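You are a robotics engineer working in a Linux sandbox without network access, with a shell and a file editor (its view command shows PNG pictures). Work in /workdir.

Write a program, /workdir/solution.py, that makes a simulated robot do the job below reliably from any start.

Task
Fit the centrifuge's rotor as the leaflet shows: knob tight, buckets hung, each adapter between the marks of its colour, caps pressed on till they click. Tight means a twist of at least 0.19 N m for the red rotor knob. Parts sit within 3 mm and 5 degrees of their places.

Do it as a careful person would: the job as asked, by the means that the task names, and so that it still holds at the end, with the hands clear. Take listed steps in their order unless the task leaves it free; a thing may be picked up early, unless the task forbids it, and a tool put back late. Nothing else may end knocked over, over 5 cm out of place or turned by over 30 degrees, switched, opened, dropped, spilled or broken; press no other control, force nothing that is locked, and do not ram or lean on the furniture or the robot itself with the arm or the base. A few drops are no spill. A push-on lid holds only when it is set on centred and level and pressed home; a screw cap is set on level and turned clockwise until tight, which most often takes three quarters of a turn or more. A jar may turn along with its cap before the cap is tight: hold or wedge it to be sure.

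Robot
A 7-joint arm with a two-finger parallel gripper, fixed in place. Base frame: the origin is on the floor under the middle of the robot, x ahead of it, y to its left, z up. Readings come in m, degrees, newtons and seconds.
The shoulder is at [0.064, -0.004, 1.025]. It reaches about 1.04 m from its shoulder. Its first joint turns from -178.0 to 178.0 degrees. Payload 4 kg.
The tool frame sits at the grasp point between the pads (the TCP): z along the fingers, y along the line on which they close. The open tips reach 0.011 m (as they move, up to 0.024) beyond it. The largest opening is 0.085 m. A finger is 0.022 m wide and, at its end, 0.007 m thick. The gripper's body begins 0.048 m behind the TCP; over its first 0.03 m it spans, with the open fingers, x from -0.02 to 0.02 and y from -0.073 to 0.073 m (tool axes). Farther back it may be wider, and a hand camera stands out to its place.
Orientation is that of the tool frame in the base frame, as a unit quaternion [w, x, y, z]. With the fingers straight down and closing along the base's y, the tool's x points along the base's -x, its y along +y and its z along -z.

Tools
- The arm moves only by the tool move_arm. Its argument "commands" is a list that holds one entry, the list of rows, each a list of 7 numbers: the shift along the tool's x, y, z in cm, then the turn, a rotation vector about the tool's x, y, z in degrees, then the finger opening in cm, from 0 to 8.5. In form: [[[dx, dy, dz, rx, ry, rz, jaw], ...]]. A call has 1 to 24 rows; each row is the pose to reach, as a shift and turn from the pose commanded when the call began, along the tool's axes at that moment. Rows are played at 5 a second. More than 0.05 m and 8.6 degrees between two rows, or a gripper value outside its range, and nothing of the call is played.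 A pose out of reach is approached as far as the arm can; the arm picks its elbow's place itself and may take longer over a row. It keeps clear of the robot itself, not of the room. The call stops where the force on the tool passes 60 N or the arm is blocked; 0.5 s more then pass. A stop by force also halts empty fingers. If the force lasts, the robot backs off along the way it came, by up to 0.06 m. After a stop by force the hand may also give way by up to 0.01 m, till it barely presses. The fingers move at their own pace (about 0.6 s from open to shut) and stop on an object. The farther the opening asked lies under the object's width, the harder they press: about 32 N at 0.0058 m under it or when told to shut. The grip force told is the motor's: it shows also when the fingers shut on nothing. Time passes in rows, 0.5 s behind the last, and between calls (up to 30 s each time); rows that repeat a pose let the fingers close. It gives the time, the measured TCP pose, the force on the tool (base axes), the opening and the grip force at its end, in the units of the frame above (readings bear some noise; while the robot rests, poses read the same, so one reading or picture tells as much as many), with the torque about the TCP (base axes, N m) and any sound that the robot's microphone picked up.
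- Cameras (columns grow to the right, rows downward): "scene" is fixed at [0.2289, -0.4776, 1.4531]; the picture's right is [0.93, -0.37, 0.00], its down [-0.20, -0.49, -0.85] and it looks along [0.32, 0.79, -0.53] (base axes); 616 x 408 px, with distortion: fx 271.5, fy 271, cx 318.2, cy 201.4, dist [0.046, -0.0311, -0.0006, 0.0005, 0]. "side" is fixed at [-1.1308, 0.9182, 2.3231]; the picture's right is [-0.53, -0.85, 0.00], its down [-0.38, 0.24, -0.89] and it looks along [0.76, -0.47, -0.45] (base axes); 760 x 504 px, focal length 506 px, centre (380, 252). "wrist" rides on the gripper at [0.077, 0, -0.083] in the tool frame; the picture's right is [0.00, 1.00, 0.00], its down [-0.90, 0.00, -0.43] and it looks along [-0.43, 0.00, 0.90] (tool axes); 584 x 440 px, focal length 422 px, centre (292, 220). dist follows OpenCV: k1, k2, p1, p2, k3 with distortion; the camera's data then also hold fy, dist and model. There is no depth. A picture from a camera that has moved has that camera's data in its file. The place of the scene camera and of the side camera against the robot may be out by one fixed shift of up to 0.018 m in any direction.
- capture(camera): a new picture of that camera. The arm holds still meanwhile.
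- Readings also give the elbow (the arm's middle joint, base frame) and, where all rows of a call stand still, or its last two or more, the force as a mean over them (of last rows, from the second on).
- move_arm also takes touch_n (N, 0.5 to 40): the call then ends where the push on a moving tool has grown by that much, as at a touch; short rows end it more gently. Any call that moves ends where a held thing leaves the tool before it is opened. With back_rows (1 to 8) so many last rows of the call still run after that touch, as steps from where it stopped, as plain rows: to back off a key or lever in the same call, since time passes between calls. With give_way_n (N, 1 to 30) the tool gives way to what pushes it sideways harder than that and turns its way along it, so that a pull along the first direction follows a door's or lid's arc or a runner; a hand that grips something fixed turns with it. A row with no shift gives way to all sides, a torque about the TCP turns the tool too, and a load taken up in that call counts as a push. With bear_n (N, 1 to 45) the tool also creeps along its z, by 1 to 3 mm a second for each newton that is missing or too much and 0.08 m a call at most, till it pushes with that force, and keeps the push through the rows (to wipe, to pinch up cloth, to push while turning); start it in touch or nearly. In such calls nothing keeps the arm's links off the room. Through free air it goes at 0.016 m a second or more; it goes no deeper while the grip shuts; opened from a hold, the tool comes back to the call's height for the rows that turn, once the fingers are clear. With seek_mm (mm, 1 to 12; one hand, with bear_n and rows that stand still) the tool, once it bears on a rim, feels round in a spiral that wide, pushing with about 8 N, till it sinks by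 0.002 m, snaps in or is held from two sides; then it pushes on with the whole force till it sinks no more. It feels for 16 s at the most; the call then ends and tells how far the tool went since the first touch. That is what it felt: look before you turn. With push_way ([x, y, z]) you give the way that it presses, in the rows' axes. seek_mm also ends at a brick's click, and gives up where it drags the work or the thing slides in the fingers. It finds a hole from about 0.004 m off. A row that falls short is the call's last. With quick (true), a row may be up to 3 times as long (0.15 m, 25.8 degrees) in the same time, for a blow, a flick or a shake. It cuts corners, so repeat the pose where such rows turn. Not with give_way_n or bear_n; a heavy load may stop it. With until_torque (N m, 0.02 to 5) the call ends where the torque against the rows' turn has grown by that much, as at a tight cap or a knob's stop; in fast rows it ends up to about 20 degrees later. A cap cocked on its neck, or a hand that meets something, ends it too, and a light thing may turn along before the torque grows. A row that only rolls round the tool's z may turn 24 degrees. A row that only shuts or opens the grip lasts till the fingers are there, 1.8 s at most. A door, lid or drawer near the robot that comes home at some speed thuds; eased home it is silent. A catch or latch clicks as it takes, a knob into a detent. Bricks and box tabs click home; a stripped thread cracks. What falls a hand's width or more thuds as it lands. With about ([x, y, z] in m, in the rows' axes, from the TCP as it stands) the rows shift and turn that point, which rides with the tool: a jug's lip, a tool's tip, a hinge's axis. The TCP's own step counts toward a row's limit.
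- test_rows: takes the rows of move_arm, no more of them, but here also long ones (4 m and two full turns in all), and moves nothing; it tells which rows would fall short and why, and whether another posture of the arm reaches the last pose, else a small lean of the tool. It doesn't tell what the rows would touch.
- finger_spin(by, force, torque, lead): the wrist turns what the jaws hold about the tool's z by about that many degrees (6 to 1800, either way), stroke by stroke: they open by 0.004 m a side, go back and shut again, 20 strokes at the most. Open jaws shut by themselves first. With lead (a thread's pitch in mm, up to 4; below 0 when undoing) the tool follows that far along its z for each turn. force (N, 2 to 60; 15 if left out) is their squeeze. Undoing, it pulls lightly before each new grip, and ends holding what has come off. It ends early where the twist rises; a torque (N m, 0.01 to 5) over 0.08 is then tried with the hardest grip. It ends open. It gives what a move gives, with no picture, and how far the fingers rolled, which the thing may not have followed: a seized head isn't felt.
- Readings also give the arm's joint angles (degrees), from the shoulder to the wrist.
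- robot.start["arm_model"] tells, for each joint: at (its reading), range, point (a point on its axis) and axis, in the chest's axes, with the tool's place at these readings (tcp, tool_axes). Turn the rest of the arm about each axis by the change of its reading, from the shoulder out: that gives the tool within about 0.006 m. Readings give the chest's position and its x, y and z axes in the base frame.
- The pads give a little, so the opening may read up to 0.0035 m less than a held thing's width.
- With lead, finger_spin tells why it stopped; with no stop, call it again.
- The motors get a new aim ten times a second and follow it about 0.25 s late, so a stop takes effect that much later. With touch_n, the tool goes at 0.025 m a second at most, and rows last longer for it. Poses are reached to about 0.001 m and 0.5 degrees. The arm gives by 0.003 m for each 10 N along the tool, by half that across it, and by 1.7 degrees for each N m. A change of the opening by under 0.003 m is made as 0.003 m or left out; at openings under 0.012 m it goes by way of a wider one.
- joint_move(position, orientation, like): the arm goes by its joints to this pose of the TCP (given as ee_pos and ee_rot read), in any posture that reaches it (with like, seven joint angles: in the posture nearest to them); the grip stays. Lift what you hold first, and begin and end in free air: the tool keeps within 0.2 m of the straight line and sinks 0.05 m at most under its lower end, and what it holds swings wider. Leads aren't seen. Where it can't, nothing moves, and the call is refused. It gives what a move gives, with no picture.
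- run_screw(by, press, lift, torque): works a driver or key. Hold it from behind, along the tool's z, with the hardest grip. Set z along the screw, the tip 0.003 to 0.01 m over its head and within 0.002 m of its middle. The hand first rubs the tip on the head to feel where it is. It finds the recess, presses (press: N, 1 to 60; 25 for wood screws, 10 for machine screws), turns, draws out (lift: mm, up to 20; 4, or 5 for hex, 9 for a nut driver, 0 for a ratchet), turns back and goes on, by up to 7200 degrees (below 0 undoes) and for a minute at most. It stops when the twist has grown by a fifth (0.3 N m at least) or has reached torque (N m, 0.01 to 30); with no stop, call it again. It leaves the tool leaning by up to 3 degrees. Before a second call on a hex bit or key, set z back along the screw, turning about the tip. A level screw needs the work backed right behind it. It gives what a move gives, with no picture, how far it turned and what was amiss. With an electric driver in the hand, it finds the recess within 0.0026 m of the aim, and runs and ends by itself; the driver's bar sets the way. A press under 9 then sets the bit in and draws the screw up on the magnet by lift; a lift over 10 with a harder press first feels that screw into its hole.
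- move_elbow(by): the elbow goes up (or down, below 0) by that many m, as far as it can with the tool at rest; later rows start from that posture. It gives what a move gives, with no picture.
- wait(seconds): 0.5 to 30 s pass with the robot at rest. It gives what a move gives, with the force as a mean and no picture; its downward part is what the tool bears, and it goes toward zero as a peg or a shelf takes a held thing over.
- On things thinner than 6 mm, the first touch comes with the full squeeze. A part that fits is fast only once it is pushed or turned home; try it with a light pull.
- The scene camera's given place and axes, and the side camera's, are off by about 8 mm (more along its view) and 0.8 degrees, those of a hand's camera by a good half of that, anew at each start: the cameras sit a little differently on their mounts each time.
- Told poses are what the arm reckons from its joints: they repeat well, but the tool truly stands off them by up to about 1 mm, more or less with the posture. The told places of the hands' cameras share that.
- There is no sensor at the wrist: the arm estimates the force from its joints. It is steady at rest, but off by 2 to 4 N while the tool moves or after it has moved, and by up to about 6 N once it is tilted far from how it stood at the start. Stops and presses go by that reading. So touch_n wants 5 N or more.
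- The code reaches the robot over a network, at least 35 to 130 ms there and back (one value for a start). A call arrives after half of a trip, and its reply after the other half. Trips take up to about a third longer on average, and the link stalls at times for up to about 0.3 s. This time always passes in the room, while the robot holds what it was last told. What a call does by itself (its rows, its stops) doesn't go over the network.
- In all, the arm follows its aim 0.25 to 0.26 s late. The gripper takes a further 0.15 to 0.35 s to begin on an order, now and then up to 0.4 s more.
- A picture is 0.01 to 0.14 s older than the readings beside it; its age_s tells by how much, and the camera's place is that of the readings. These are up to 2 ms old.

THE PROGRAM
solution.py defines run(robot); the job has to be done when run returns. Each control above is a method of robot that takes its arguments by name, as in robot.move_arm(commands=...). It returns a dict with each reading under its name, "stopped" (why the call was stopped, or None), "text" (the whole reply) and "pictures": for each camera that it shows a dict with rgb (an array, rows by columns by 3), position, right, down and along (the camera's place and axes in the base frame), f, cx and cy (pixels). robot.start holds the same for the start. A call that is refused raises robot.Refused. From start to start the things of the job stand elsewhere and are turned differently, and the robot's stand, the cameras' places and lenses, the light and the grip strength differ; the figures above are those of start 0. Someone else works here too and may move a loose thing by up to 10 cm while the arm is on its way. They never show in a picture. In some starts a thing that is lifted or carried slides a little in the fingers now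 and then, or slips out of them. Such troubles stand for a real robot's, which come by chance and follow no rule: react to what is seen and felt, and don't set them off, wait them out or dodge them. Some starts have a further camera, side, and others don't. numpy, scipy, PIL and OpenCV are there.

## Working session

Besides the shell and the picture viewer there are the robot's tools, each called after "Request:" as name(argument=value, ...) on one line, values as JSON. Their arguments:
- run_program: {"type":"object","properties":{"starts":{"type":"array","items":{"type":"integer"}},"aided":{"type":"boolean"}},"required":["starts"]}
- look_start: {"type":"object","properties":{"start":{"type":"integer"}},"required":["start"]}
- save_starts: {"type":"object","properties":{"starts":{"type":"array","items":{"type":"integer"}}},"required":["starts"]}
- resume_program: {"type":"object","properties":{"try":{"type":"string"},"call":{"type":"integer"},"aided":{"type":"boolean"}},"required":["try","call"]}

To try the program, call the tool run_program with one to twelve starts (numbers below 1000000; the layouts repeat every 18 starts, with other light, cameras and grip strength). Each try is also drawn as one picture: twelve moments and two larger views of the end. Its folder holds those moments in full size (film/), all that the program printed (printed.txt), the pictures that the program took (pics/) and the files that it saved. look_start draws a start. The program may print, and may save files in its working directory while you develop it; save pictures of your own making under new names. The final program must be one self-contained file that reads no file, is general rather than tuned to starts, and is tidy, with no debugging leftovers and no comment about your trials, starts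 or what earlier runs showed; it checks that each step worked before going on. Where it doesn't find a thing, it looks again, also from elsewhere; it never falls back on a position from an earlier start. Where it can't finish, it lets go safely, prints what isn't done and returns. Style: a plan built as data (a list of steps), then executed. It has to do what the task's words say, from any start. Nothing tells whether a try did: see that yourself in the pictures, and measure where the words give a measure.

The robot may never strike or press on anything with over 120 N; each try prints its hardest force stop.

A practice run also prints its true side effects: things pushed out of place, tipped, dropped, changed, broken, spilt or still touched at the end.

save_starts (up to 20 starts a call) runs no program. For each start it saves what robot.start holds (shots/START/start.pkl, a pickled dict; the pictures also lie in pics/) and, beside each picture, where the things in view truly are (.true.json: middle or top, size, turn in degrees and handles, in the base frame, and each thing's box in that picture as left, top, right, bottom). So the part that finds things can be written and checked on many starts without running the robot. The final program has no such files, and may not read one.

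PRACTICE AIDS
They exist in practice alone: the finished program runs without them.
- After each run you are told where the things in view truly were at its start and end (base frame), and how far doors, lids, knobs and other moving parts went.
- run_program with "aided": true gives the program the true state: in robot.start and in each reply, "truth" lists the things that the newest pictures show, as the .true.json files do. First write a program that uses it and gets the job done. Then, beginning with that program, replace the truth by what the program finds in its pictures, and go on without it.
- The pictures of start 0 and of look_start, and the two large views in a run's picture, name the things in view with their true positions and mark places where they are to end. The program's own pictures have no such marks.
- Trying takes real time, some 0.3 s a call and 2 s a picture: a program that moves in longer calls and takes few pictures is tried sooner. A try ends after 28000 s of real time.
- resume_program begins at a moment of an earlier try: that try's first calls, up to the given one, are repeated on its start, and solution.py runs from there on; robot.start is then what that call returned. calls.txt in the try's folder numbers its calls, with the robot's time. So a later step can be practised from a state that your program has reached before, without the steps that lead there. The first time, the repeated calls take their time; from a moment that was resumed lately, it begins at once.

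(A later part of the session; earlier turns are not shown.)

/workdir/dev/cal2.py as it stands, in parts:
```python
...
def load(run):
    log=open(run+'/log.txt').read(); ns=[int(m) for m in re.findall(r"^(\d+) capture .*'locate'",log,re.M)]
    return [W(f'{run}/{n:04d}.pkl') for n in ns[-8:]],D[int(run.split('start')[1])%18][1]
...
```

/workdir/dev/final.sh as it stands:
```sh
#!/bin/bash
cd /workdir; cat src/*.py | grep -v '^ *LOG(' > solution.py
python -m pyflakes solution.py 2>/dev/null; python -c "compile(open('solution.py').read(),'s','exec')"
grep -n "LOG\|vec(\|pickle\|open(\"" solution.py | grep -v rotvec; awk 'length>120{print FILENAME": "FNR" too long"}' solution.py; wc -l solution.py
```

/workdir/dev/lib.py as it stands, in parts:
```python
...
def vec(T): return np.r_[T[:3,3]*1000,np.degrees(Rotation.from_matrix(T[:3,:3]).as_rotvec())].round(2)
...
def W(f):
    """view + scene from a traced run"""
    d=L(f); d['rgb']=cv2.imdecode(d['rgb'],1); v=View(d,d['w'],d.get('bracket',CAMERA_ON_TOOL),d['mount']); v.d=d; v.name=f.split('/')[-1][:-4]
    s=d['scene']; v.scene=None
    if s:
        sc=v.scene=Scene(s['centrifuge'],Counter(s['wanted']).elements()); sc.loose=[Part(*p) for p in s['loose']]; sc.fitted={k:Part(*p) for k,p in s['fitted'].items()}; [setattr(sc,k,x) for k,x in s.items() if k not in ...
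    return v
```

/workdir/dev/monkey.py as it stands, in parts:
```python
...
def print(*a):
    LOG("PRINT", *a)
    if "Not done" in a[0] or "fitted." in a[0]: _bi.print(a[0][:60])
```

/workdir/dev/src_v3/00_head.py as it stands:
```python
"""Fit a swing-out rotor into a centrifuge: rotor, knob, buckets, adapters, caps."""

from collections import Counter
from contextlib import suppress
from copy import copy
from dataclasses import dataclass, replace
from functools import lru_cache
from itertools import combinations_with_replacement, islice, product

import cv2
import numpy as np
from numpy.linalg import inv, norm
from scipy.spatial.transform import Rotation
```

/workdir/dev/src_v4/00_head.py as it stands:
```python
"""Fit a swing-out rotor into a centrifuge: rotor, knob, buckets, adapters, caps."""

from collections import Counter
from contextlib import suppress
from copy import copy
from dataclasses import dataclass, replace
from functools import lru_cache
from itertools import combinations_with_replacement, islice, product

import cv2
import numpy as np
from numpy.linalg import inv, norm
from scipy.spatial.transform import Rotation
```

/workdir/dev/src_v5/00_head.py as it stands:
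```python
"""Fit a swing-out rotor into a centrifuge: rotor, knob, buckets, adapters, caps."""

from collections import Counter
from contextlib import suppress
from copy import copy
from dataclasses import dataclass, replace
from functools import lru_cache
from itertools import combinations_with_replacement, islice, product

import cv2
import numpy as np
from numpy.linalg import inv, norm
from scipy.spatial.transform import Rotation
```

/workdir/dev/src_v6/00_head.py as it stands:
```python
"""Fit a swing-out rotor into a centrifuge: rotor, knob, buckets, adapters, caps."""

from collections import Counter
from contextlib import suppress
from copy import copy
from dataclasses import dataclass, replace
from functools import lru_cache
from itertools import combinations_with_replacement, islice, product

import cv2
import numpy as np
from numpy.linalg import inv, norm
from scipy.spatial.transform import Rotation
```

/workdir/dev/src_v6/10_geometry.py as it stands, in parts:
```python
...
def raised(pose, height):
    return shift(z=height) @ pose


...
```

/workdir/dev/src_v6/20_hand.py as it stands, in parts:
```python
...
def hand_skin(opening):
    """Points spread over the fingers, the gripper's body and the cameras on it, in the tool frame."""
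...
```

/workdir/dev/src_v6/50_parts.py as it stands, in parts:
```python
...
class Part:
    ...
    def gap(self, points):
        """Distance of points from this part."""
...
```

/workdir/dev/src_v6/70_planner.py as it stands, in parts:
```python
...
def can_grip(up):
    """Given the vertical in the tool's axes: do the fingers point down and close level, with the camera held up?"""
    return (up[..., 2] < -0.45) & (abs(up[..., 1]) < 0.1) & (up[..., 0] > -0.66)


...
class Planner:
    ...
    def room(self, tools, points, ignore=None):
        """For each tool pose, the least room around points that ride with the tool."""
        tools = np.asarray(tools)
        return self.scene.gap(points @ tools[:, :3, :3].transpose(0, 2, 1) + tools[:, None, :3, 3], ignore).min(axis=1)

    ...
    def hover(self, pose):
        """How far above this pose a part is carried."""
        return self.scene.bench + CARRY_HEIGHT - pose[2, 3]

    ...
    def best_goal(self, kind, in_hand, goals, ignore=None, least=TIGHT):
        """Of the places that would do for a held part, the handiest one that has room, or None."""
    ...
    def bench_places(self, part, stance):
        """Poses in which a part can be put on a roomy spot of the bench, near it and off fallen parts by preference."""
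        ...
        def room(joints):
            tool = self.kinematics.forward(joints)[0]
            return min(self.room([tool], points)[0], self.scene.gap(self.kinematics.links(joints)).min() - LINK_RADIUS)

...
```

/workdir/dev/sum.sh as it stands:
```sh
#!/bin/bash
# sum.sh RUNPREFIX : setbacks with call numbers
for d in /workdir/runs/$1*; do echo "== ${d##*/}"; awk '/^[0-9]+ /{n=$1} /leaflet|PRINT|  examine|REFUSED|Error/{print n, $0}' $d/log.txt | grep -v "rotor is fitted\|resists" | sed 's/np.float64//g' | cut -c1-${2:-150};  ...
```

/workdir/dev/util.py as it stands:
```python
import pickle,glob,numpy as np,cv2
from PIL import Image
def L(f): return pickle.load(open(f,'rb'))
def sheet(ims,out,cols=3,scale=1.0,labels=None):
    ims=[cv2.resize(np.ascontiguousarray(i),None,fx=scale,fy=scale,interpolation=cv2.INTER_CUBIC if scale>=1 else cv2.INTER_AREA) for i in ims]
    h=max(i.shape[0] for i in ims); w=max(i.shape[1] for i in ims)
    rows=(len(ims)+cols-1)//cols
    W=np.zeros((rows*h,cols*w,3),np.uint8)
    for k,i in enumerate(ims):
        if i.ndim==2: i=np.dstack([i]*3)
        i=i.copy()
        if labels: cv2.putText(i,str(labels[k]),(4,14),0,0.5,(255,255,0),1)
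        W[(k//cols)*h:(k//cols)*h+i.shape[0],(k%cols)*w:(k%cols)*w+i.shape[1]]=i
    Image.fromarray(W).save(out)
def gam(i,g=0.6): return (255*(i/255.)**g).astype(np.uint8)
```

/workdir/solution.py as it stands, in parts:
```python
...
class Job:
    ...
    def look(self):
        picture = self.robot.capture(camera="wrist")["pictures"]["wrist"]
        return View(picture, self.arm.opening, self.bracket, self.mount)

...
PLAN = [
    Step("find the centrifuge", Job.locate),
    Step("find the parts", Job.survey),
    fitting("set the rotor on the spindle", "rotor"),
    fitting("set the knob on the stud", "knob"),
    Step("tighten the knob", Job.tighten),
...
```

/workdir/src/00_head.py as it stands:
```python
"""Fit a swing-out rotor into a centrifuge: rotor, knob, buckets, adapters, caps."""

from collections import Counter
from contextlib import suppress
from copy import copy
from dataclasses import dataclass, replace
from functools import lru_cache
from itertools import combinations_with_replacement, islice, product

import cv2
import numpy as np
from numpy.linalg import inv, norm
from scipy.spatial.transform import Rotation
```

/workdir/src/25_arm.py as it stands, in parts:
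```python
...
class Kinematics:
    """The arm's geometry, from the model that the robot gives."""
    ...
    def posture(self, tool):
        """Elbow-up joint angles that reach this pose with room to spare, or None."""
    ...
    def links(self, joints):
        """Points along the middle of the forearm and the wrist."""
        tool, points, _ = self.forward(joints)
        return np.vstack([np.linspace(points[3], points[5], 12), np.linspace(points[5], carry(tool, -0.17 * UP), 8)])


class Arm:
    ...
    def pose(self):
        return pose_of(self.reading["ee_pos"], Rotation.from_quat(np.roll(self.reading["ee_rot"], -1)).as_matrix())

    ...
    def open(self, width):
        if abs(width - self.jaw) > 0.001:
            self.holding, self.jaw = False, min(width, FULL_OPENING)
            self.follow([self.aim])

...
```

```bash
cd /workdir && grep -E "^(283|285|286|287|394|395|396|397|398) " runs/034_start114/log.txt | cut -c1-220; bash dev/sum.sh 034_start1 | grep -v leaflet | head -50; grep -c "slipped" runs/0*/printed.txt | grep -v ":0" | tail -30
```

```text
283 joint_move  t 660.4 [0.2601, 0.5545, 1.0068] F [-3.0, -0.3, -0.4] M -0.45 w 0.036 q [48, 26, -2, 115, -100, 41, 135]  
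285 joint_move  t 663.2 [0.1811, 0.5771, 1.0063] F [-0.8, 0.2, -0.7] M -0.17 w 0.036 q [55, 26, -3, 115, -100, 41, 135]  
286 joint_move  t 671.0 [0.1733, 0.3661, 0.8523] F [-1.9, 1.5, -2.5] M -0.26 w 0.036 q [71, 26, -1, 114, 0, 41, 2]  
287 joint_move  t 678.9 [0.289, 0.5647, 1.0058] F [0.0, 0.6, -2.0] M -0.39 w 0.036 q [85, 27, -2, 112, 100, 41, -132]  
394 move_arm  t 842.2 [0.2308, 0.6801, 0.8423] F [-0.6, 0.1, -2.2] M -0.25 w 0.0368 q [75, 67, -2, 30, 2, 83, 4]  
395 move_arm  t 843.6 [0.23, 0.6797, 0.9255] F [0.2, 1.2, -2.8] M -0.24 w 0.0068 q [75, 59, -2, 33, 2, 84, 3]  stopped in row 4: the held thing left the tool; the commande
396 move_arm  t 844.9 [0.2302, 0.6791, 1.0078] F [-0.5, 0.2, -1.8] M -0.17 w 0.0 q [75, 53, -3, 31, 2, 86, 4]  
397 joint_move  t 847.7 [0.2553, 0.526, 1.1327] F [-0.5, 2.3, -1.4] M -0.28 w 0.0 q [76, 18, 0, 75, 14, 65, -32] thud, thud 
398 move_arm  t 849.2 [0.2554, 0.5261, 1.1325] F [-1.4, 1.9, -0.6] M -0.33 w 0.0848 q [76, 18, 0, 75, 14, 65, -32]  
== 034_start103
== 034_start104
== 034_start105
== 034_start106
162 PRINT hang bucket 3: the bucket is no longer seen where it was
171    examine bucket [((0.77), 86), ((0.41), -29), ((0.27), -58), ((0.13), -123)]
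171    examined 0.77 0
339 PRINT set cap 1 on: the part slipped out of the fingers
347    examine cap [((0.34), -30), ((0.34), -34), ((0.22), -62), ((0.29), -41)]
347    examined 0.94 26
433 PRINT set cap 4 on: the cap is no longer seen where it was
441    examine cap [((0.34), -35), ((0.33), -34), ((0.25), -59), ((0.29), -37)]
441    examined 0.97 27
== 034_start107
159 PRINT hang bucket 3: the bucket is no longer seen where it was
168    examine bucket [((0.72), 76), ((0.53), -26), ((0.25), -61), ((0.07), -149)]
168    examined 0.72 0
== 034_start108
== 034_start109
32    examine knob [((0.87), 64), ((0.63), -40), ((0.54), -9), ((0.39), -47)]
32    examined 0.89 2
139 PRINT hang bucket 2: the part slipped out of the fingers
148    examine bucket [((0.72), 63), ((0.46), 5), ((0.18), -104), ((0.11), -119)]
148    examined 0.72 0
== 034_start110
184 PRINT hang bucket 4: the bucket is no longer seen where it was
193    examine bucket [((0.81), 84), ((0.6), -27), ((0.26), -53), ((0.17), -110)]
193    examined 0.81 0
== 034_start111
31 PRINT set the rotor on the spindle: the rotor is no longer seen where it was
39    examine rotor [((1.0), 228), ((0.19), -193), ((0.1), -207), ((0.09), -204)]
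39    examined 1.0 0
== 034_start112
17 17 REFUSED joint_move it found no way there; nothing moved {'position': [0.13692394583663786, 0.5139647663001979, 1.1308569709570369], 'orientation
102 PRINT hang bucket 1: the bucket is no longer seen where it was
112    examine bucket [((0.75), 86), ((0.53), 7), ((0.15), -116), ((0.14), -128)]
112    examined 0.75 0
== 034_start113
425 PRINT set cap 3 on: the part slipped out of the fingers
436    examine cap [((0.99), 106), ((0.99), 106), ((0.29), -35), ((0.31), -26)]
436    examined 0.99 0
== 034_start114
133 PRINT hang bucket 2: the part slipped out of the fingers
141    examine bucket [((0.81), 78), ((0.61), 10), ((0.17), -132), ((0.13), -69)]
141    examined 0.81 0
234 PRINT put blue adapter 1 between the blue marks: the part slipped out of the fingers
243    examine blue adapter [((0.11), -107), ((0.14), -70), ((0.84), 61), ((0.95), 90)]
243    examined 0.95 90
284 PRINT put blue adapter 2 between the blue marks: the blue adapter has shifted in the fingers
309 PRINT put blue adapter 2 between the blue marks: the part slipped out of the fingers
runs/010_start3/printed.txt:1
runs/013_start14/printed.txt:1
runs/013_start5/printed.txt:1
runs/018_start17/printed.txt:1
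runs/019_start20/printed.txt:1
runs/019_start23/printed.txt:2
runs/019_start25/printed.txt:1
runs/019_start27/printed.txt:2
runs/019_start28/printed.txt:1
runs/023_start44/printed.txt:1
runs/023_start45/printed.txt:4
runs/023_start51/printed.txt:1
runs/024_start53/printed.txt:2
runs/024_start62/printed.txt:1
runs/026_start70/printed.txt:3
runs/026_start76/printed.txt:1
runs/027_start80/printed.txt:1
runs/027_start88/printed.txt:1
runs/028_start97/printed.txt:3
runs/034_start106/printed.txt:1
runs/034_start109/printed.txt:1
runs/034_start113/printed.txt:1
runs/034_start114/printed.txt:5
```

```bash
cd /workdir && cat runs/0{24,25,26,27,28,29,30,34}_*/printed.txt | grep -v "^calls\|resists\|rotor is fitted" | sed 's/^[^:]*: //' | sort | uniq -c | sort -rn; cat dev/state.py; sed -n 1,60p dev/lib.py
```

```text
     24 the part was not found
     20 the part slipped out of the fingers
     13 the bucket has shifted in the fingers
      7 things have moved around the bucket
      4 things have moved around the rotor
      4 things have moved around the cap
      4 the bucket is no longer seen where it was
      3 set the knob on the stud; tighten the knob; hang b
      2 things have moved around the knob
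      1 there is no cap on this bucket
      1 the yellow adapter is nowhere to be seen on the bench
      1 the rotor is no longer seen where it was
      1 the cap is nowhere to be seen on the bench
      1 the cap is no longer seen where it was
      1 the bucket does not go down into its place
      1 the blue adapter has shifted in the fingers
      1 set cap 4 on; press cap 4 till it clicks
      1 set cap 4 on; press cap 1 till it clicks; press cap 2 till it clicks; press cap 3 till it clicks; press cap 4 till it clicks; check that every part sits in its place
      1 set cap 3 on; press cap 4 till it clicks
      1 put yellow adapter 2 between the yellow marks; set cap 1 on; set cap 2 on; set cap 3 on; set cap 4 on; press cap 1 till it clicks; press cap 2 till it clicks; press cap 3 till it clicks; press cap 4 till it clicks; check that every part sits in its place
      1 put yellow adapter 2 between the yellow marks; set
"""state.py RUN N : prints code that restores the job state of that capture"""
import sys; sys.path.insert(0,'/workdir/dev')
from util import *
import base64
d=L(f'/workdir/runs/{sys.argv[1]}/{int(sys.argv[2]):04d}.pkl')
keep={k:d.get(k) for k in('mount','holding','jaw','held','clicked','scene','step')}
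def plain(o):
    if isinstance(o,np.ndarray): return 'np.array(%r)'%o.round(7).tolist()
    if isinstance(o,dict): return '{'+','.join(plain(k)+':'+plain(v) for k,v in o.items())+'}'
    if isinstance(o,tuple): return '('+''.join(plain(x)+',' for x in o)+')'
    if isinstance(o,list): return '['+','.join(map(plain,o))+']'
    if isinstance(o,np.generic): return repr(o.item())
    return repr(o)
print('_D='+plain(keep))
print('''
def _restore(j):
    s=_D['scene']; j.mount=_D['mount']; j.clicked=_D['clicked']
    sc=j.scene=Scene(s['centrifuge'],s['wanted']); sc.loose=[Part(*p) for p in s['loose']]; sc.fitted={k:Part(*p) for k,p in s['fitted'].items()}
    for k,v in s.items():
        if k not in('centrifuge','wanted','loose','fitted'): setattr(sc,k,v)
    j.planner=Planner(j.kinematics,sc); j.arm.jaw=_D['jaw']; j.arm.holding=_D['holding']; j.held=_D['held'] and Part(*_D['held'])
    return j
_init3=Job.__init__
def _init4(self,robot,kinds): _init3(self,robot,kinds); _restore(self)
Job.__init__=_init4
PLAN[:]=PLAN[[st.title for st in PLAN].index(_D['step']):]
''')
import glob,sys
sys.path.insert(0,'/workdir/dev')
from util import *
SRC='def LOG(*a): pass\ndef vec(a): pass\n'+''.join(open(f).read() for f in sorted(glob.glob('/workdir/src/*.py')))
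open('/tmp/sol_mod.py','w').write(SRC)
sys.path.insert(0,'/tmp'); sys.dont_write_bytecode=True
import sol_mod
from sol_mod import *
np.set_printoptions(precision=4,suppress=True,linewidth=170)
def V(f,mount=np.eye(4)):
    d=L(f); v=View(d,d['w'],CAMERA_ON_TOOL,mount); v.d=d; v.name=f.split('/')[-1]; return v
def draw(v,items,scale=1):
    im=cv2.resize(v.d['rgb'],None,fx=scale,fy=scale,interpolation=cv2.INTER_CUBIC)
    for outline,pose in items:
        for e in outline(v,pose):
            P=carry(pose,e.points)
            for u,ok in zip(v.project(P),v.shows(P)):
                cv2.circle(im,tuple(int(x) for x in np.clip(np.round(((u+.5)*scale-.5)*16),-1e6,1e6)),12,(255,0,255) if ok else (255,128,0),-1,cv2.LINE_AA,4)
    return im
def vec(T): return np.r_[T[:3,3]*1000,np.degrees(Rotation.from_matrix(T[:3,:3]).as_rotvec())].round(2)
KIND={'rotor':'rotor','rotor bucket':'bucket','green bucket cap':'cap','blue tube adapter':'blue adapter','yellow tube adapter':'yellow adapter','red rotor knob':'knob'}
def W(f):
    """view + scene from a traced run"""
    d=L(f); d['rgb']=cv2.imdecode(d['rgb'],1); v=View(d,d['w'],d.get('bracket',CAMERA_ON_TOOL),d['mount']); v.d=d; v.name=f.split('/')[-1][:-4]
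    s=d['scene']; v.scene=None
    if s:
        sc=v.scene=Scene(s['centrifuge'],Counter(s['wanted']).elements()); sc.loose=[Part(*p) for p in s['loose']]; sc.fitted={k:Part(*p) for k,p in s['fitted'].items()}; [setattr(sc,k,x) for k,x in s.items() if k not in('centrifuge','wanted','loose','fitted')]
    return vcat: 'runs/025_*/printed.txt': No such file or directory
```

```bash
cd /workdir && grep -l "bucket has shifted" runs/0*/printed.txt | while read f; do echo $f $(grep -c "bucket has shifted" $f); done; grep -l "set the knob on the stud; tighten" runs/0*/printed.txt; grep -l "does not go down" runs/02[4-9]*/printed.txt runs/03*/printed.txt; ls runs | sed 's/_.*//' | uniq -c | tail -14
```

```text
runs/024_start63/printed.txt 12
runs/027_start84/printed.txt 1
runs/021_start31/printed.txt
runs/021_start34/printed.txt
runs/022_start35/printed.txt
runs/022_start36/printed.txt
runs/022_start38/printed.txt
runs/022_start40/printed.txt
runs/023_start44/printed.txt
runs/030_start1/printed.txt
runs/030_start4/printed.txt
runs/030_start7/printed.txt
runs/027_start84/printed.txt
      1 020
      4 021
      6 022
     12 023
     12 024
     12 026
     12 027
     12 028
      1 029
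      6 030
      6 031
      1 032
      1 033
     12 034
```

```bash
cd /workdir && ls shots | head -3; cat > /tmp/b.py <<'E'
import sys; sys.path.insert(0,'/workdir/dev')
from lib import *
import pickle
st=pickle.load(open('/workdir/shots/6/start.pkl','rb'))
K=Kinematics(st)
a=W('/workdir/runs/034_start114/0282.pkl'); b=W('/workdir/runs/034_start114/0284.pkl'); c=W('/workdir/runs/034_start114/0288.pkl')
P=Planner(K,b.scene)
held=Part(*b.d['held']); part=Part(held.kind,a.d['aim']@held.pose)
goals=P.bench_places(part,'upright')
g=P.best_goal(held.kind,held.pose,goals)
print(vec(inv(b.scene.centrifuge)@g.pose))
for h in (held.pose,c.d['held'][1]):
    tool=g.pose@inv(h)
    way=[raised(tool,x) for x in np.linspace(0,P.hover(g.pose),5)]
    print(can_grip(tool[2,:3]),[K.posture(w) for w in (way[0],way[-1])],[b.scene.gap(K.links(K.posture(w))).min() for w in (way[0],way[-1]) if K.posture(w) is not None],P.room(way,hand_skin(0.045)))
E
OMP_NUM_THREADS=1 python /tmp/b.py
```

```text
0
1
10
[ -2.41 325.97  -0.    -0.    -0.    53.04]
True [array([  49.6576,   49.5531,    0.    ,  119.6399, -124.4047,   53.5756,  169.876 ]), array([  49.6213,   25.4511,    0.    ,  115.4369, -100.0938,   42.4133,  134.4048])] [np.float64(0.06088119004100568), np.float64(0.21095864064770933)] [0.0466 0.0623 0.0775 0.107  0.1418]
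True [None, array([  49.9271,   25.178 ,    0.    ,  115.5514, -100.2749,   41.7079,  134.2813])] [np.float64(0.21202820235113037)] [0.0478 0.0633 0.0784 0.1079 0.1426]
```

```bash
cd /workdir && python - <<'E'
p='src/00_head.py'
s=open(p).read()
old='"""Fit a swing-out rotor into a centrifuge: rotor, knob, buckets, adapters, caps."""\n'
new='''"""Fit a swing-out rotor into a centrifuge: rotor, knob, buckets, adapters, caps.

Things are found with the wrist camera, by fitting the edges of their known shapes. PLAN, at the end, lists the
steps. Each is checked by sight, feel or sound and, if it went wrong, attempted again after a fresh look.
"""
'''
assert old in s
open(p,'w').write(s.replace(old,new))
E
bash dev/final.sh; head -22 solution.py; grep -n "print(" solution.py; python -m pycodestyle --max-line-length=120 solution.py 2>&1 | head; awk 'NF==0{b++; if(b>2) print "blank run at " NR; next}{b=0}' solution.py
```

```text
1896 solution.py
"""Fit a swing-out rotor into a centrifuge: rotor, knob, buckets, adapters, caps.

Things are found with the wrist camera, by fitting the edges of their known shapes. PLAN, at the end, lists the
steps. Each is checked by sight, feel or sound and, if it went wrong, attempted again after a fresh look.
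"""

from collections import Counter
from contextlib import suppress
from copy import copy
from dataclasses import dataclass, replace
from functools import lru_cache
from itertools import combinations_with_replacement, islice, product

import cv2
import numpy as np
from numpy.linalg import inv, norm
from scipy.spatial.transform import Rotation


# ---------------------------------------------------------------- geometry
# A pose is a 4 x 4 matrix. Lengths are in metres, angles in degrees.

1780:        print(f"The knob resists with about {torque:.2f} N m.")
1879:            print(f"{step.title}: {trouble}")
1882:            print(f"{step.title}: {trouble}")
1896:    print("Not done: " + "; ".join(step.title for step in undone) if undone else "The rotor is fitted.")
python3.13: No module named pycodestyle
blank run at 1840
```

Request:
run_program(starts=[115,116,117,118,119,120,121,122,123,124,125,126])

```text
start 115: the program ran to its end; ended at 942 s after 487 calls; force stops 0; side effects: none; picture: runs/035_start115/film.png
truly, at the start (base frame, m): rotor middle [0.233, 0.425, 0.755], turned -64.0 degrees; rotor bucket middle [0.473, 0.008, 0.778], turned -50.0 degrees; yellow tube adapter middle [0.377, 0.497, 0.783], turned -77.0 degrees; rotor bucket middle [0.53, -0.035, 0.778], turned -50.0 degrees; blue tube adapter middle [0.339, 0.571, 0.783], turned -72.0 degrees; rotor bucket middle [0.535, 0.075, 0.778], turned -69.0 degrees; yellow tube adapter middle [0.281, 0.63, 0.783], turned -138.0 degrees; rotor bucket middle [0.622, 0.04, 0.778], turned -64.0 degrees; blue tube adapter middle [0.15, 0.595, 0.783], turned -69.0 degrees; red rotor knob middle [0.06, 0.508, 0.75], turned -52.0 degrees; green bucket cap middle [0.685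, 0.24, 0.753], turned -66.0 degrees; green bucket cap middle [0.586, 0.186, 0.753], turned -62.0 degrees; green bucket cap middle [0.592, -0.094, 0.753], turned 154.0 degrees; green bucket cap middle [0.716, -0.054, 0.753], turned -39.0 degrees; swing-out centrifuge lid middle [0.583, 0.392, 1.038], turned to 115.0 degrees (shut 0.0, open 115.0)
truly, at the end (base frame, m): rotor middle [0.439, 0.272, 0.847], turned -50.0 degrees; rotor bucket middle [0.487, 0.312, 0.828], turned -141.0 degrees; rotor bucket middle [0.391, 0.233, 0.828], turned 40.0 degrees; rotor bucket middle [0.479, 0.224, 0.828], turned -51.0 degrees; rotor bucket middle [0.4, 0.32, 0.828], turned -49.0 degrees; red rotor knob middle [0.438, 0.272, 0.872], turned -112.0 degrees; green bucket cap middle [0.479, 0.224, 0.873], turned -46.0 degrees; green bucket cap middle [0.391, 0.233, 0.873], turned -3.0 degrees; green bucket cap middle [0.4, 0.32, 0.873], turned -126.0 degrees; green bucket cap middle [0.487, 0.312, 0.873], turned -159.0 degrees; swing-out centrifuge lid middle [0.583, 0.392, 1.038], turned to 115.0 degrees (shut 0.0, open 115.0)
truly, parts that move: swing-out centrifuge lid turns from 0 (shut) to 115 (open) degrees: 115 at the start, 115 to 115 on the way, 115 at the end
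The knob resists with about 0.56 N m.
The rotor is fitted.

start 116: the program ran to its end; ended at 1055 s after 556 calls; force stops 0; side effects: none; picture: runs/035_start116/film.png
truly, at the start (base frame, m): rotor middle [0.205, 0.504, 0.755], turned -47.0 degrees; rotor bucket middle [0.476, 0.16, 0.778], turned -53.0 degrees; yellow tube adapter middle [0.347, 0.577, 0.783], turned -58.0 degrees; rotor bucket middle [0.565, 0.076, 0.778], turned -46.0 degrees; rotor bucket middle [0.538, 0.217, 0.778], turned -39.0 degrees; yellow tube adapter middle [0.248, 0.729, 0.783], turned -57.0 degrees; rotor bucket middle [0.604, 0.152, 0.778], turned -43.0 degrees; blue tube adapter middle [0.125, 0.614, 0.783], turned 151.0 degrees; red rotor knob middle [0.023, 0.532, 0.75], turned -38.0 degrees; green bucket cap middle [0.623, 0.252, 0.753], turned -51.0 degrees; green bucket cap middle [0.7, 0.358, 0.753], turned 26.0 degrees; green bucket cap middle [0.626, -0.011, 0.753], turned -59.0 degrees; green bucket cap middle [0.72, 0.212, 0.753], turned -25.0 degrees; swing-out centrifuge lid middle [0.561, 0.49, 1.038], turned to 115.0 degrees (shut 0.0, open 115.0)
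truly, at the end (base frame, m): rotor middle [0.429, 0.357, 0.847], turned -47.0 degrees; rotor bucket middle [0.476, 0.398, 0.828], turned -138.0 degrees; rotor bucket middle [0.384, 0.316, 0.828], turned 43.0 degrees; rotor bucket middle [0.472, 0.312, 0.828], turned 134.0 degrees; rotor bucket middle [0.388, 0.403, 0.828], turned -48.0 degrees; red rotor knob middle [0.429, 0.357, 0.872], turned -112.0 degrees; green bucket cap middle [0.388, 0.403, 0.873], turned 9.0 degrees; green bucket cap middle [0.472, 0.312, 0.873], turned 33.0 degrees; green bucket cap middle [0.384, 0.316, 0.873], turned -19.0 degrees; green bucket cap middle [0.476, 0.398, 0.873], turned 149.0 degrees; swing-out centrifuge lid middle [0.561, 0.49, 1.038], turned to 115.0 degrees (shut 0.0, open 115.0)
truly, parts that move: swing-out centrifuge lid turns from 0 (shut) to 115 (open) degrees: 115 at the start, 115 to 115 on the way, 115 at the end
The knob resists with about 0.58 N m.
put blue adapter 1 between the blue marks: the part slipped out of the fingers
set cap 3 on: the part slipped out of the fingers
The rotor is fitted.

start 117: the program ran to its end; ended at 985 s after 500 calls; force stops 0; side effects: none; picture: runs/035_start117/film.png
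truly, at the start (base frame, m): rotor middle [0.242, 0.416, 0.755], turned -70.0 degrees; rotor bucket middle [0.461, 0.051, 0.778], turned -7.0 degrees; yellow tube adapter middle [0.397, 0.498, 0.783], turned -61.0 degrees; rotor bucket middle [0.539, -0.026, 0.778], turned -50.0 degrees; blue tube adapter middle [0.368, 0.571, 0.783], turned -149.0 degrees; rotor bucket middle [0.56, 0.128, 0.778], turned -27.0 degrees; yellow tube adapter middle [0.247, 0.643, 0.783], turned -59.0 degrees; rotor bucket middle [0.629, 0.043, 0.778], turned -57.0 degrees; blue tube adapter middle [0.192, 0.615, 0.783], turned -41.0 degrees; red rotor knob middle [0.13, 0.537, 0.75], turned -20.0 degrees; green bucket cap middle [0.698, 0.246, 0.753], turned -45.0 degrees; green bucket cap middle [0.724, 0.083, 0.753], turned -46.0 degrees; green bucket cap middle [0.59, -0.11, 0.753], turned -36.0 degrees; green bucket cap middle [0.708, -0.064, 0.753], turned 20.0 degrees; swing-out centrifuge lid middle [0.598, 0.392, 1.038], turned to 115.0 degrees (shut 0.0, open 115.0)
truly, at the end (base frame, m): rotor middle [0.452, 0.275, 0.847], turned -51.0 degrees; rotor bucket middle [0.403, 0.237, 0.828], turned 38.0 degrees; rotor bucket middle [0.502, 0.314, 0.828], turned -141.0 degrees; rotor bucket middle [0.491, 0.227, 0.828], turned 129.0 degrees; rotor bucket middle [0.414, 0.324, 0.828], turned -50.0 degrees; red rotor knob middle [0.452, 0.275, 0.872], turned -62.0 degrees; green bucket cap middle [0.414, 0.324, 0.873], turned 56.0 degrees; green bucket cap middle [0.502, 0.314, 0.873], turned 134.0 degrees; green bucket cap middle [0.403, 0.237, 0.873], turned 3.0 degrees; green bucket cap middle [0.491, 0.227, 0.873], turned 59.0 degrees; swing-out centrifuge lid middle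 [0.598, 0.392, 1.038], turned to 115.0 degrees (shut 0.0, open 115.0)
truly, parts that move: swing-out centrifuge lid turns from 0 (shut) to 115 (open) degrees: 115 at the start, 115 to 115 on the way, 115 at the end
The knob resists with about 0.48 N m.
hang bucket 3: the bucket is no longer seen where it was
The rotor is fitted.

start 118: the program ran to its end; ended at 1005 s after 491 calls; force stops 0; side effects: none; picture: runs/035_start118/film.png
truly, at the start (base frame, m): rotor middle [0.29, 0.34, 0.755], turned -48.0 degrees; rotor bucket middle [0.556, 0.021, 0.778], turned -49.0 degrees; yellow tube adapter middle [0.431, 0.477, 0.783], turned -56.0 degrees; rotor bucket middle [0.593, -0.046, 0.778], turned -64.0 degrees; blue tube adapter middle [0.372, 0.509, 0.783], turned -27.0 degrees; rotor bucket middle [0.602, 0.103, 0.778], turned -44.0 degrees; yellow tube adapter middle [0.449, 0.554, 0.783], turned -61.0 degrees; rotor bucket middle [0.656, 0.052, 0.778], turned -59.0 degrees; blue tube adapter middle [0.235, 0.486, 0.783], turned -36.0 degrees; red rotor knob middle [0.138, 0.486, 0.75], turned -44.0 degrees; green bucket cap middle [0.759, 0.269, 0.753], turned 37.0 degrees; green bucket cap middle [0.773, 0.111, 0.753], turned -70.0 degrees; green bucket cap middle [0.679, -0.086, 0.753], turned -65.0 degrees; green bucket cap middle [0.822, 0.024, 0.753], turned -65.0 degrees; swing-out centrifuge lid middle [0.636, 0.367, 1.038], turned to 115.0 degrees (shut 0.0, open 115.0)
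truly, at the end (base frame, m): rotor middle [0.496, 0.241, 0.847], turned -48.0 degrees; rotor bucket middle [0.542, 0.282, 0.828], turned -137.0 degrees; rotor bucket middle [0.45, 0.199, 0.828], turned 42.0 degrees; rotor bucket middle [0.537, 0.194, 0.828], turned -47.0 degrees; rotor bucket middle [0.454, 0.287, 0.828], turned -47.0 degrees; red rotor knob middle [0.496, 0.241, 0.872], turned -83.0 degrees; green bucket cap middle [0.45, 0.199, 0.873], turned -144.0 degrees; green bucket cap middle [0.542, 0.282, 0.873], turned 170.0 degrees; green bucket cap middle [0.537, 0.194, 0.873], turned -45.0 degrees; green bucket cap middle [0.454, 0.287, 0.873], turned -25.0 degrees; swing-out centrifuge lid middle [0.636, 0.367, 1.038], turned to 115.0 degrees (shut 0.0, open 115.0)
truly, parts that move: swing-out centrifuge lid turns from 0 (shut) to 115 (open) degrees: 115 at the start, 115 to 115 on the way, 115 at the end
The knob resists with about 0.56 N m.
hang bucket 2: the bucket is no longer seen where it was
hang bucket 4: the part was not found
The rotor is fitted.

start 119: the program ran to its end; ended at 1104 s after 554 calls; force stops 0; side effects: none; picture: runs/035_start119/film.png
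truly, at the start (base frame, m): rotor middle [0.203, 0.458, 0.755], turned -35.0 degrees; rotor bucket middle [0.476, 0.175, 0.778], turned -57.0 degrees; rotor bucket middle [0.562, 0.138, 0.778], turned -47.0 degrees; blue tube adapter middle [0.264, 0.577, 0.783], turned -3.0 degrees; rotor bucket middle [0.531, 0.249, 0.778], turned -20.0 degrees; yellow tube adapter middle [0.171, 0.678, 0.783], turned -39.0 degrees; rotor bucket middle [0.632, 0.226, 0.778], turned -43.0 degrees; blue tube adapter middle [0.119, 0.639, 0.783], turned -15.0 degrees; red rotor knob middle [0.06, 0.515, 0.75], turned 82.0 degrees; green bucket cap middle [0.701, 0.413, 0.753], turned -33.0 degrees; green bucket cap middle [0.747, 0.317, 0.753], turned -113.0 degrees; green bucket cap middle [0.663, 0.018, 0.753], turned -48.0 degrees; green bucket cap middle [0.714, 0.183, 0.753], turned -24.0 degrees; swing-out centrifuge lid middle [0.555, 0.533, 1.038], turned to 115.0 degrees (shut 0.0, open 115.0)
truly, at the end (base frame, m): rotor middle [0.437, 0.388, 0.847], turned -39.0 degrees; rotor bucket middle [0.397, 0.341, 0.828], turned 51.0 degrees; rotor bucket middle [0.485, 0.348, 0.828], turned -39.0 degrees; rotor bucket middle [0.475, 0.436, 0.828], turned -129.0 degrees; rotor bucket middle [0.39, 0.427, 0.828], turned -38.0 degrees; red rotor knob middle [0.437, 0.388, 0.872], turned 33.0 degrees; green bucket cap middle [0.397, 0.341, 0.873], turned 16.0 degrees; green bucket cap middle [0.485, 0.348, 0.873], turned -114.0 degrees; green bucket cap middle [0.39, 0.427, 0.873], turned 30.0 degrees; green bucket cap middle [0.475, 0.436, 0.873], turned -144.0 degrees; swing-out centrifuge lid middle [0.555, 0.533, 1.038], turned to 115.0 degrees (shut 0.0, open 115.0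)
truly, parts that move: swing-out centrifuge lid turns from 0 (shut) to 115 (open) degrees: 115 at the start, 10.8 to 115 on the way, 115 at the end
The knob resists with about 0.43 N m.
set cap 3 on: the cap is no longer seen where it was
set cap 4 on: the part slipped out of the fingers
The rotor is fitted.

start 120: the program ran to its end; ended at 964 s after 496 calls; force stops 0; side effects: none; picture: runs/035_start120/film.png
truly, at the start (base frame, m): rotor middle [0.287, 0.429, 0.755], turned -30.0 degrees; rotor bucket middle [0.567, 0.101, 0.778], turned -26.0 degrees; yellow tube adapter middle [0.421, 0.589, 0.783], turned -17.0 degrees; rotor bucket middle [0.673, 0.052, 0.778], turned -28.0 degrees; blue tube adapter middle [0.359, 0.557, 0.783], turned -149.0 degrees; rotor bucket middle [0.644, 0.183, 0.778], turned -33.0 degrees; yellow tube adapter middle [0.368, 0.641, 0.783], turned -29.0 degrees; rotor bucket middle [0.726, 0.127, 0.778], turned -10.0 degrees; blue tube adapter middle [0.259, 0.617, 0.783], turned 57.0 degrees; red rotor knob middle [0.113, 0.505, 0.75], turned -21.0 degrees; green bucket cap middle [0.771, 0.37, 0.753], turned -23.0 degrees; green bucket cap middle [0.712, 0.235, 0.753], turned -42.0 degrees; green bucket cap middle [0.73, -0.042, 0.753], turned -60.0 degrees; green bucket cap middle [0.804, 0.189, 0.753], turned -33.0 degrees
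truly, at the end (base frame, m): rotor middle [0.526, 0.33, 0.847], turned -40.0 degrees; rotor bucket middle [0.486, 0.283, 0.828], turned 51.0 degrees; yellow tube adapter middle [0.572, 0.291, 0.837], turned -57.0 degrees; rotor bucket middle [0.478, 0.37, 0.828], turned -41.0 degrees; blue tube adapter middle [0.567, 0.378, 0.837], turned 51.0 degrees; rotor bucket middle [0.572, 0.29, 0.828], turned -40.0 degrees; yellow tube adapter middle [0.479, 0.369, 0.837], turned -49.0 degrees; rotor bucket middle [0.567, 0.378, 0.828], turned -130.0 degrees; blue tube adapter middle [0.487, 0.282, 0.837], turned 16.0 degrees; red rotor knob middle [0.525, 0.331, 0.872], turned -71.0 degrees; green bucket cap middle [0.486, 0.283, 0.873], turned -60.0 degrees; green bucket cap middle [0.567, 0.378, 0.873], turned -122.0 degrees; green bucket cap middle [0.478, 0.37, 0.873], turned -39.0 degrees; green bucket cap middle [0.572, 0.29, 0.873], turned -12.0 degrees; swing-out centrifuge lid middle [0.647, 0.474, 1.038], turned to 115.0 degrees (shut 0.0, open 115.0)
truly, parts that move: swing-out centrifuge lid turns from 0 (shut) to 115 (open) degrees: 115 at the start, 115 to 115 on the way, 115 at the end
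The knob resists with about 0.52 N m.
set cap 4 on: the part slipped out of the fingers
The rotor is fitted.

start 121: the program ran to its end; ended at 1038 s after 541 calls; force stops 0; side effects: none; picture: runs/035_start121/film.png
truly, at the start (base frame, m): rotor middle [0.31, 0.435, 0.755], turned -50.0 degrees; rotor bucket middle [0.503, 0.092, 0.778], turned -51.0 degrees; yellow tube adapter middle [0.429, 0.521, 0.783], turned -47.0 degrees; rotor bucket middle [0.569, -0.012, 0.778], turned -37.0 degrees; blue tube adapter middle [0.369, 0.551, 0.783], turned 168.0 degrees; rotor bucket middle [0.576, 0.157, 0.778], turned -21.0 degrees; yellow tube adapter middle [0.296, 0.678, 0.783], turned -48.0 degrees; rotor bucket middle [0.64, 0.064, 0.778], turned -28.0 degrees; blue tube adapter middle [0.197, 0.554, 0.783], turned 80.0 degrees; red rotor knob middle [0.111, 0.496, 0.75], turned -14.0 degrees; green bucket cap middle [0.728, 0.218, 0.753], turned 166.0 degrees; green bucket cap middle [0.763, 0.09, 0.753], turned -46.0 degrees; green bucket cap middle [0.63, -0.067, 0.753], turned -34.0 degrees; green bucket cap middle [0.834, 0.046, 0.753], turned -28.0 degrees; swing-out centrifuge lid middle [0.633, 0.43, 1.038], turned to 115.0 degrees (shut 0.0, open 115.0)
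truly, at the end (base frame, m): rotor middle [0.491, 0.307, 0.847], turned -49.0 degrees; rotor bucket middle [0.444, 0.267, 0.828], turned 41.0 degrees; rotor bucket middle [0.451, 0.355, 0.828], turned -48.0 degrees; blue tube adapter middle [0.536, 0.349, 0.837], turned 28.0 degrees; rotor bucket middle [0.533, 0.261, 0.828], turned 131.0 degrees; yellow tube adapter middle [0.532, 0.262, 0.837], turned 52.0 degrees; rotor bucket middle [0.537, 0.349, 0.828], turned -138.0 degrees; blue tube adapter middle [0.444, 0.268, 0.837], turned 41.0 degrees; red rotor knob middle [0.491, 0.307, 0.872], turned -53.0 degrees; green bucket cap middle [0.537, 0.349, 0.873], turned 27.0 degrees; green bucket cap middle [0.451, 0.355, 0.873], turned -6.0 degrees; green bucket cap middle [0.444, 0.267, 0.873], turned 2.0 degrees; green bucket cap middle [0.533, 0.261, 0.873], turned -28.0 degrees; swing-out centrifuge lid middle [0.633, 0.43, 1.038], turned to 115.0 degrees (shut 0.0, open 115.0)
truly, parts that move: swing-out centrifuge lid turns from 0 (shut) to 115 (open) degrees: 115 at the start, 115 to 115 on the way, 115 at the end
The knob resists with about 0.53 N m.
put yellow adapter 1 between the yellow marks: the part slipped out of the fingers
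The rotor is fitted.

start 122: the program ran to its end; ended at 1064 s after 546 calls; force stops 0; side effects: none; picture: runs/035_start122/film.png
truly, at the start (base frame, m): rotor middle [0.27, 0.321, 0.755], turned 2.0 degrees; rotor bucket middle [0.542, -0.016, 0.778], turned -56.0 degrees; yellow tube adapter middle [0.455, 0.443, 0.783], turned -46.0 degrees; rotor bucket middle [0.61, -0.06, 0.778], turned -31.0 degrees; blue tube adapter middle [0.395, 0.418, 0.783], turned -180.0 degrees; rotor bucket middle [0.63, 0.06, 0.778], turned -40.0 degrees; yellow tube adapter middle [0.27, 0.523, 0.783], turned -42.0 degrees; rotor bucket middle [0.696, -0.005, 0.778], turned -58.0 degrees; blue tube adapter middle [0.335, 0.464, 0.783], turned -45.0 degrees; red rotor knob middle [0.224, 0.485, 0.75], turned -74.0 degrees; green bucket cap middle [0.741, 0.262, 0.753], turned -34.0 degrees; green bucket cap middle [0.777, 0.056, 0.753], turned -13.0 degrees; green bucket cap middle [0.699, -0.151, 0.753], turned -69.0 degrees; green bucket cap middle [0.83, -0.052, 0.753], turned -61.0 degrees; swing-out centrifuge lid middle [0.639, 0.348, 1.038], turned to 115.0 degrees (shut 0.0, open 115.0)
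truly, at the end (base frame, m): rotor middle [0.505, 0.217, 0.847], turned -46.0 degrees; rotor bucket middle [0.461, 0.174, 0.828], turned 44.0 degrees; rotor bucket middle [0.463, 0.262, 0.828], turned -45.0 degrees; rotor bucket middle [0.551, 0.26, 0.828], turned -136.0 degrees; rotor bucket middle [0.55, 0.174, 0.828], turned -44.0 degrees; red rotor knob middle [0.505, 0.217, 0.872], turned -110.0 degrees; green bucket cap middle [0.461, 0.174, 0.873], turned -93.0 degrees; green bucket cap middle [0.551, 0.26, 0.873], turned -133.0 degrees; green bucket cap middle [0.55, 0.174, 0.873], turned -48.0 degrees; green bucket cap middle [0.463, 0.262, 0.873], turned -39.0 degrees; swing-out centrifuge lid middle [0.639, 0.348, 1.038], turned to 115.0 degrees (shut 0.0, open 115.0)
truly, parts that move: swing-out centrifuge lid turns from 0 (shut) to 115 (open) degrees: 115 at the start, 115 to 115 on the way, 115 at the end
The knob resists with about 0.60 N m.
set cap 4 on: the cap does not go down into its place
The rotor is fitted.

start 123: the program ran to its end; ended at 1054 s after 530 calls; force stops 0; side effects: none; picture: runs/035_start123/film.png
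truly, at the start (base frame, m): rotor middle [0.207, 0.467, 0.755], turned -51.0 degrees; rotor bucket middle [0.515, 0.118, 0.778], turned -44.0 degrees; yellow tube adapter middle [0.351, 0.535, 0.783], turned -48.0 degrees; rotor bucket middle [0.55, 0.028, 0.778], turned -41.0 degrees; blue tube adapter middle [0.303, 0.59, 0.783], turned -66.0 degrees; rotor bucket middle [0.57, 0.187, 0.778], turned -33.0 degrees; yellow tube adapter middle [0.264, 0.699, 0.783], turned -18.0 degrees; rotor bucket middle [0.637, 0.112, 0.778], turned -42.0 degrees; blue tube adapter middle [0.134, 0.621, 0.783], turned -64.0 degrees; red rotor knob middle [0.044, 0.53, 0.75], turned -61.0 degrees; green bucket cap middle [0.716, 0.189, 0.753], turned -14.0 degrees; green bucket cap middle [0.66, -0.024, 0.753], turned 175.0 degrees; green bucket cap middle [0.723, 0.068, 0.753], turned -13.0 degrees
truly, at the end (base frame, m): rotor middle [0.426, 0.342, 0.847], turned -43.0 degrees; rotor bucket middle [0.471, 0.3, 0.828], turned -42.0 degrees; rotor bucket middle [0.384, 0.296, 0.828], turned 47.0 degrees; rotor bucket middle [0.469, 0.386, 0.828], turned -134.0 degrees; rotor bucket middle [0.381, 0.384, 0.828], turned -43.0 degrees; red rotor knob middle [0.426, 0.343, 0.872], turned 52.0 degrees; green bucket cap middle [0.381, 0.384, 0.873], turned 89.0 degrees; green bucket cap middle [0.469, 0.386, 0.873], turned 166.0 degrees; green bucket cap middle [0.384, 0.296, 0.873], turned -145.0 degrees; green bucket cap middle [0.471, 0.3, 0.873], turned 28.0 degrees; swing-out centrifuge lid middle [0.554, 0.479, 1.038], turned to 115.0 degrees (shut 0.0, open 115.0)
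truly, parts that move: swing-out centrifuge lid turns from 0 (shut) to 115 (open) degrees: 115 at the start, 115 to 115 on the way, 115 at the end
set the knob on the stud: the knob is no longer seen where it was
The knob resists with about 0.49 N m.
The rotor is fitted.

start 124: the program ran to its end; ended at 1209 s after 631 calls; force stops 0; side effects: none; picture: runs/035_start124/film.png
truly, at the start (base frame, m): rotor middle [0.353, 0.356, 0.755], turned -143.0 degrees; rotor bucket middle [0.576, -0.024, 0.778], turned -54.0 degrees; yellow tube adapter middle [0.522, 0.497, 0.783], turned 33.0 degrees; rotor bucket middle [0.659, -0.058, 0.778], turned -43.0 degrees; blue tube adapter middle [0.453, 0.547, 0.783], turned -31.0 degrees; rotor bucket middle [0.643, 0.039, 0.778], turned -58.0 degrees; yellow tube adapter middle [0.348, 0.591, 0.783], turned 85.0 degrees; rotor bucket middle [0.754, 0.004, 0.778], turned -51.0 degrees; blue tube adapter middle [0.284, 0.464, 0.783], turned -35.0 degrees; red rotor knob middle [0.2, 0.506, 0.75], turned -17.0 degrees; green bucket cap middle [0.783, 0.153, 0.753], turned -34.0 degrees; green bucket cap middle [0.887, 0.129, 0.753], turned -84.0 degrees; green bucket cap middle [0.7, -0.122, 0.753], turned -54.0 degrees; green bucket cap middle [0.873, -0.043, 0.753], turned 2.0 degrees; swing-out centrifuge lid middle [0.696, 0.36, 1.038], turned to 115.0 degrees (shut 0.0, open 115.0)
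truly, at the end (base frame, m): rotor middle [0.554, 0.238, 0.847], turned 130.0 degrees; rotor bucket middle [0.507, 0.199, 0.828], turned 40.0 degrees; rotor bucket middle [0.595, 0.192, 0.828], turned -49.0 degrees; rotor bucket middle [0.602, 0.279, 0.828], turned -140.0 degrees; rotor bucket middle [0.514, 0.286, 0.828], turned -49.0 degrees; red rotor knob middle [0.554, 0.238, 0.872], turned -96.0 degrees; green bucket cap middle [0.507, 0.199, 0.873], turned -94.0 degrees; green bucket cap middle [0.602, 0.279, 0.873], turned -65.0 degrees; green bucket cap middle [0.514, 0.286, 0.873], turned -14.0 degrees; green bucket cap middle [0.595, 0.192, 0.873], turned 2.0 degrees; swing-out centrifuge lid middle [0.696, 0.36, 1.038], turned to 115.0 degrees (shut 0.0, open 115.0)
truly, parts that move: swing-out centrifuge lid turns from 0 (shut) to 115 (open) degrees: 115 at the start, 115 to 115 on the way, 115 at the end
The knob resists with about 0.53 N m.
put blue adapter 2 between the blue marks: the blue adapter does not show properly in the fingers
put blue adapter 2 between the blue marks: the part slipped out of the fingers
put blue adapter 2 between the blue marks: the part slipped out of the fingers
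put blue adapter 2 between the blue marks: the part slipped out of the fingers
put yellow adapter 2 between the yellow marks: the yellow adapter is no longer seen where it was
The rotor is fitted.

start 125: the program ran to its end; ended at 966 s after 495 calls; force stops 0; side effects: none; picture: runs/035_start125/film.png
truly, at the start (base frame, m): rotor middle [0.293, 0.304, 0.755], turned -20.0 degrees; rotor bucket middle [0.574, 0.001, 0.778], turned -29.0 degrees; yellow tube adapter middle [0.438, 0.431, 0.783], turned 169.0 degrees; rotor bucket middle [0.645, -0.076, 0.778], turned -38.0 degrees; blue tube adapter middle [0.371, 0.459, 0.783], turned -36.0 degrees; rotor bucket middle [0.646, 0.067, 0.778], turned -46.0 degrees; yellow tube adapter middle [0.323, 0.508, 0.783], turned -44.0 degrees; rotor bucket middle [0.691, 0.009, 0.778], turned -35.0 degrees; blue tube adapter middle [0.231, 0.499, 0.783], turned -144.0 degrees; red rotor knob middle [0.153, 0.389, 0.75], turned 85.0 degrees; green bucket cap middle [0.741, 0.245, 0.753], turned -10.0 degrees; green bucket cap middle [0.777, 0.078, 0.753], turned -131.0 degrees; green bucket cap middle [0.741, -0.163, 0.753], turned -39.0 degrees; green bucket cap middle [0.793, -0.048, 0.753], turned 153.0 degrees; swing-out centrifuge lid middle [0.645, 0.344, 1.038], turned to 115.0 degrees (shut 0.0, open 115.0)
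truly, at the end (base frame, m): rotor middle [0.516, 0.209, 0.847], turned -43.0 degrees; rotor bucket middle [0.475, 0.163, 0.828], turned 48.0 degrees; rotor bucket middle [0.563, 0.166, 0.828], turned -43.0 degrees; rotor bucket middle [0.558, 0.254, 0.828], turned -133.0 degrees; rotor bucket middle [0.472, 0.251, 0.828], turned -43.0 degrees; red rotor knob middle [0.516, 0.209, 0.872], turned 37.0 degrees; green bucket cap middle [0.475, 0.163, 0.873], turned 151.0 degrees; green bucket cap middle [0.558, 0.254, 0.873], turned 105.0 degrees; green bucket cap middle [0.472, 0.251, 0.873], turned -19.0 degrees; green bucket cap middle [0.563, 0.166, 0.873], turned 172.0 degrees; swing-out centrifuge lid middle [0.645, 0.344, 1.038], turned to 115.0 degrees (shut 0.0, open 115.0)
truly, parts that move: swing-out centrifuge lid turns from 0 (shut) to 115 (open) degrees: 115 at the start, 115 to 115 on the way, 115 at the end
The knob resists with about 0.48 N m.
The rotor is fitted.

start 126: the program ran to its end; ended at 948 s after 480 calls; force stops 0; side effects: none; picture: runs/035_start126/film.png
truly, at the start (base frame, m): rotor middle [0.313, 0.303, 0.755], turned 81.0 degrees; rotor bucket middle [0.55, -0.043, 0.778], turned -59.0 degrees; yellow tube adapter middle [0.486, 0.4, 0.783], turned 22.0 degrees; rotor bucket middle [0.584, -0.119, 0.778], turned -47.0 degrees; blue tube adapter middle [0.531, 0.463, 0.783], turned -49.0 degrees; rotor bucket middle [0.609, 0.023, 0.778], turned -42.0 degrees; yellow tube adapter middle [0.397, 0.509, 0.783], turned -61.0 degrees; rotor bucket middle [0.672, -0.065, 0.778], turned -42.0 degrees; blue tube adapter middle [0.331, 0.541, 0.783], turned -64.0 degrees; red rotor knob middle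 [0.212, 0.402, 0.75], turned -38.0 degrees; green bucket cap middle [0.736, 0.054, 0.753], turned -47.0 degrees; green bucket cap middle [0.832, 0.0, 0.753], turned 119.0 degrees; green bucket cap middle [0.684, -0.23, 0.753], turned 175.0 degrees; green bucket cap middle [0.72, -0.131, 0.753], turned -109.0 degrees
truly, at the end (base frame, m): rotor middle [0.525, 0.164, 0.847], turned 128.0 degrees; rotor bucket middle [0.564, 0.116, 0.828], turned -52.0 degrees; rotor bucket middle [0.477, 0.125, 0.828], turned 38.0 degrees; rotor bucket middle [0.486, 0.211, 0.828], turned -52.0 degrees; rotor bucket middle [0.574, 0.202, 0.828], turned -141.0 degrees; red rotor knob middle [0.524, 0.164, 0.872], turned -80.0 degrees; green bucket cap middle [0.574, 0.202, 0.873], turned -167.0 degrees; green bucket cap middle [0.486, 0.211, 0.873], turned 120.0 degrees; green bucket cap middle [0.477, 0.125, 0.873], turned -146.0 degrees; green bucket cap middle [0.564, 0.116, 0.873], turned -90.0 degrees; swing-out centrifuge lid middle [0.672, 0.279, 1.038], turned to 115.0 degrees (shut 0.0, open 115.0)
truly, parts that move: swing-out centrifuge lid turns from 0 (shut) to 115 (open) degrees: 115 at the start, 115 to 115 on the way, 115 at the end
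set the rotor on the spindle: the rotor is no longer seen where it was
The knob resists with about 0.43 N m.
The rotor is fitted.
```

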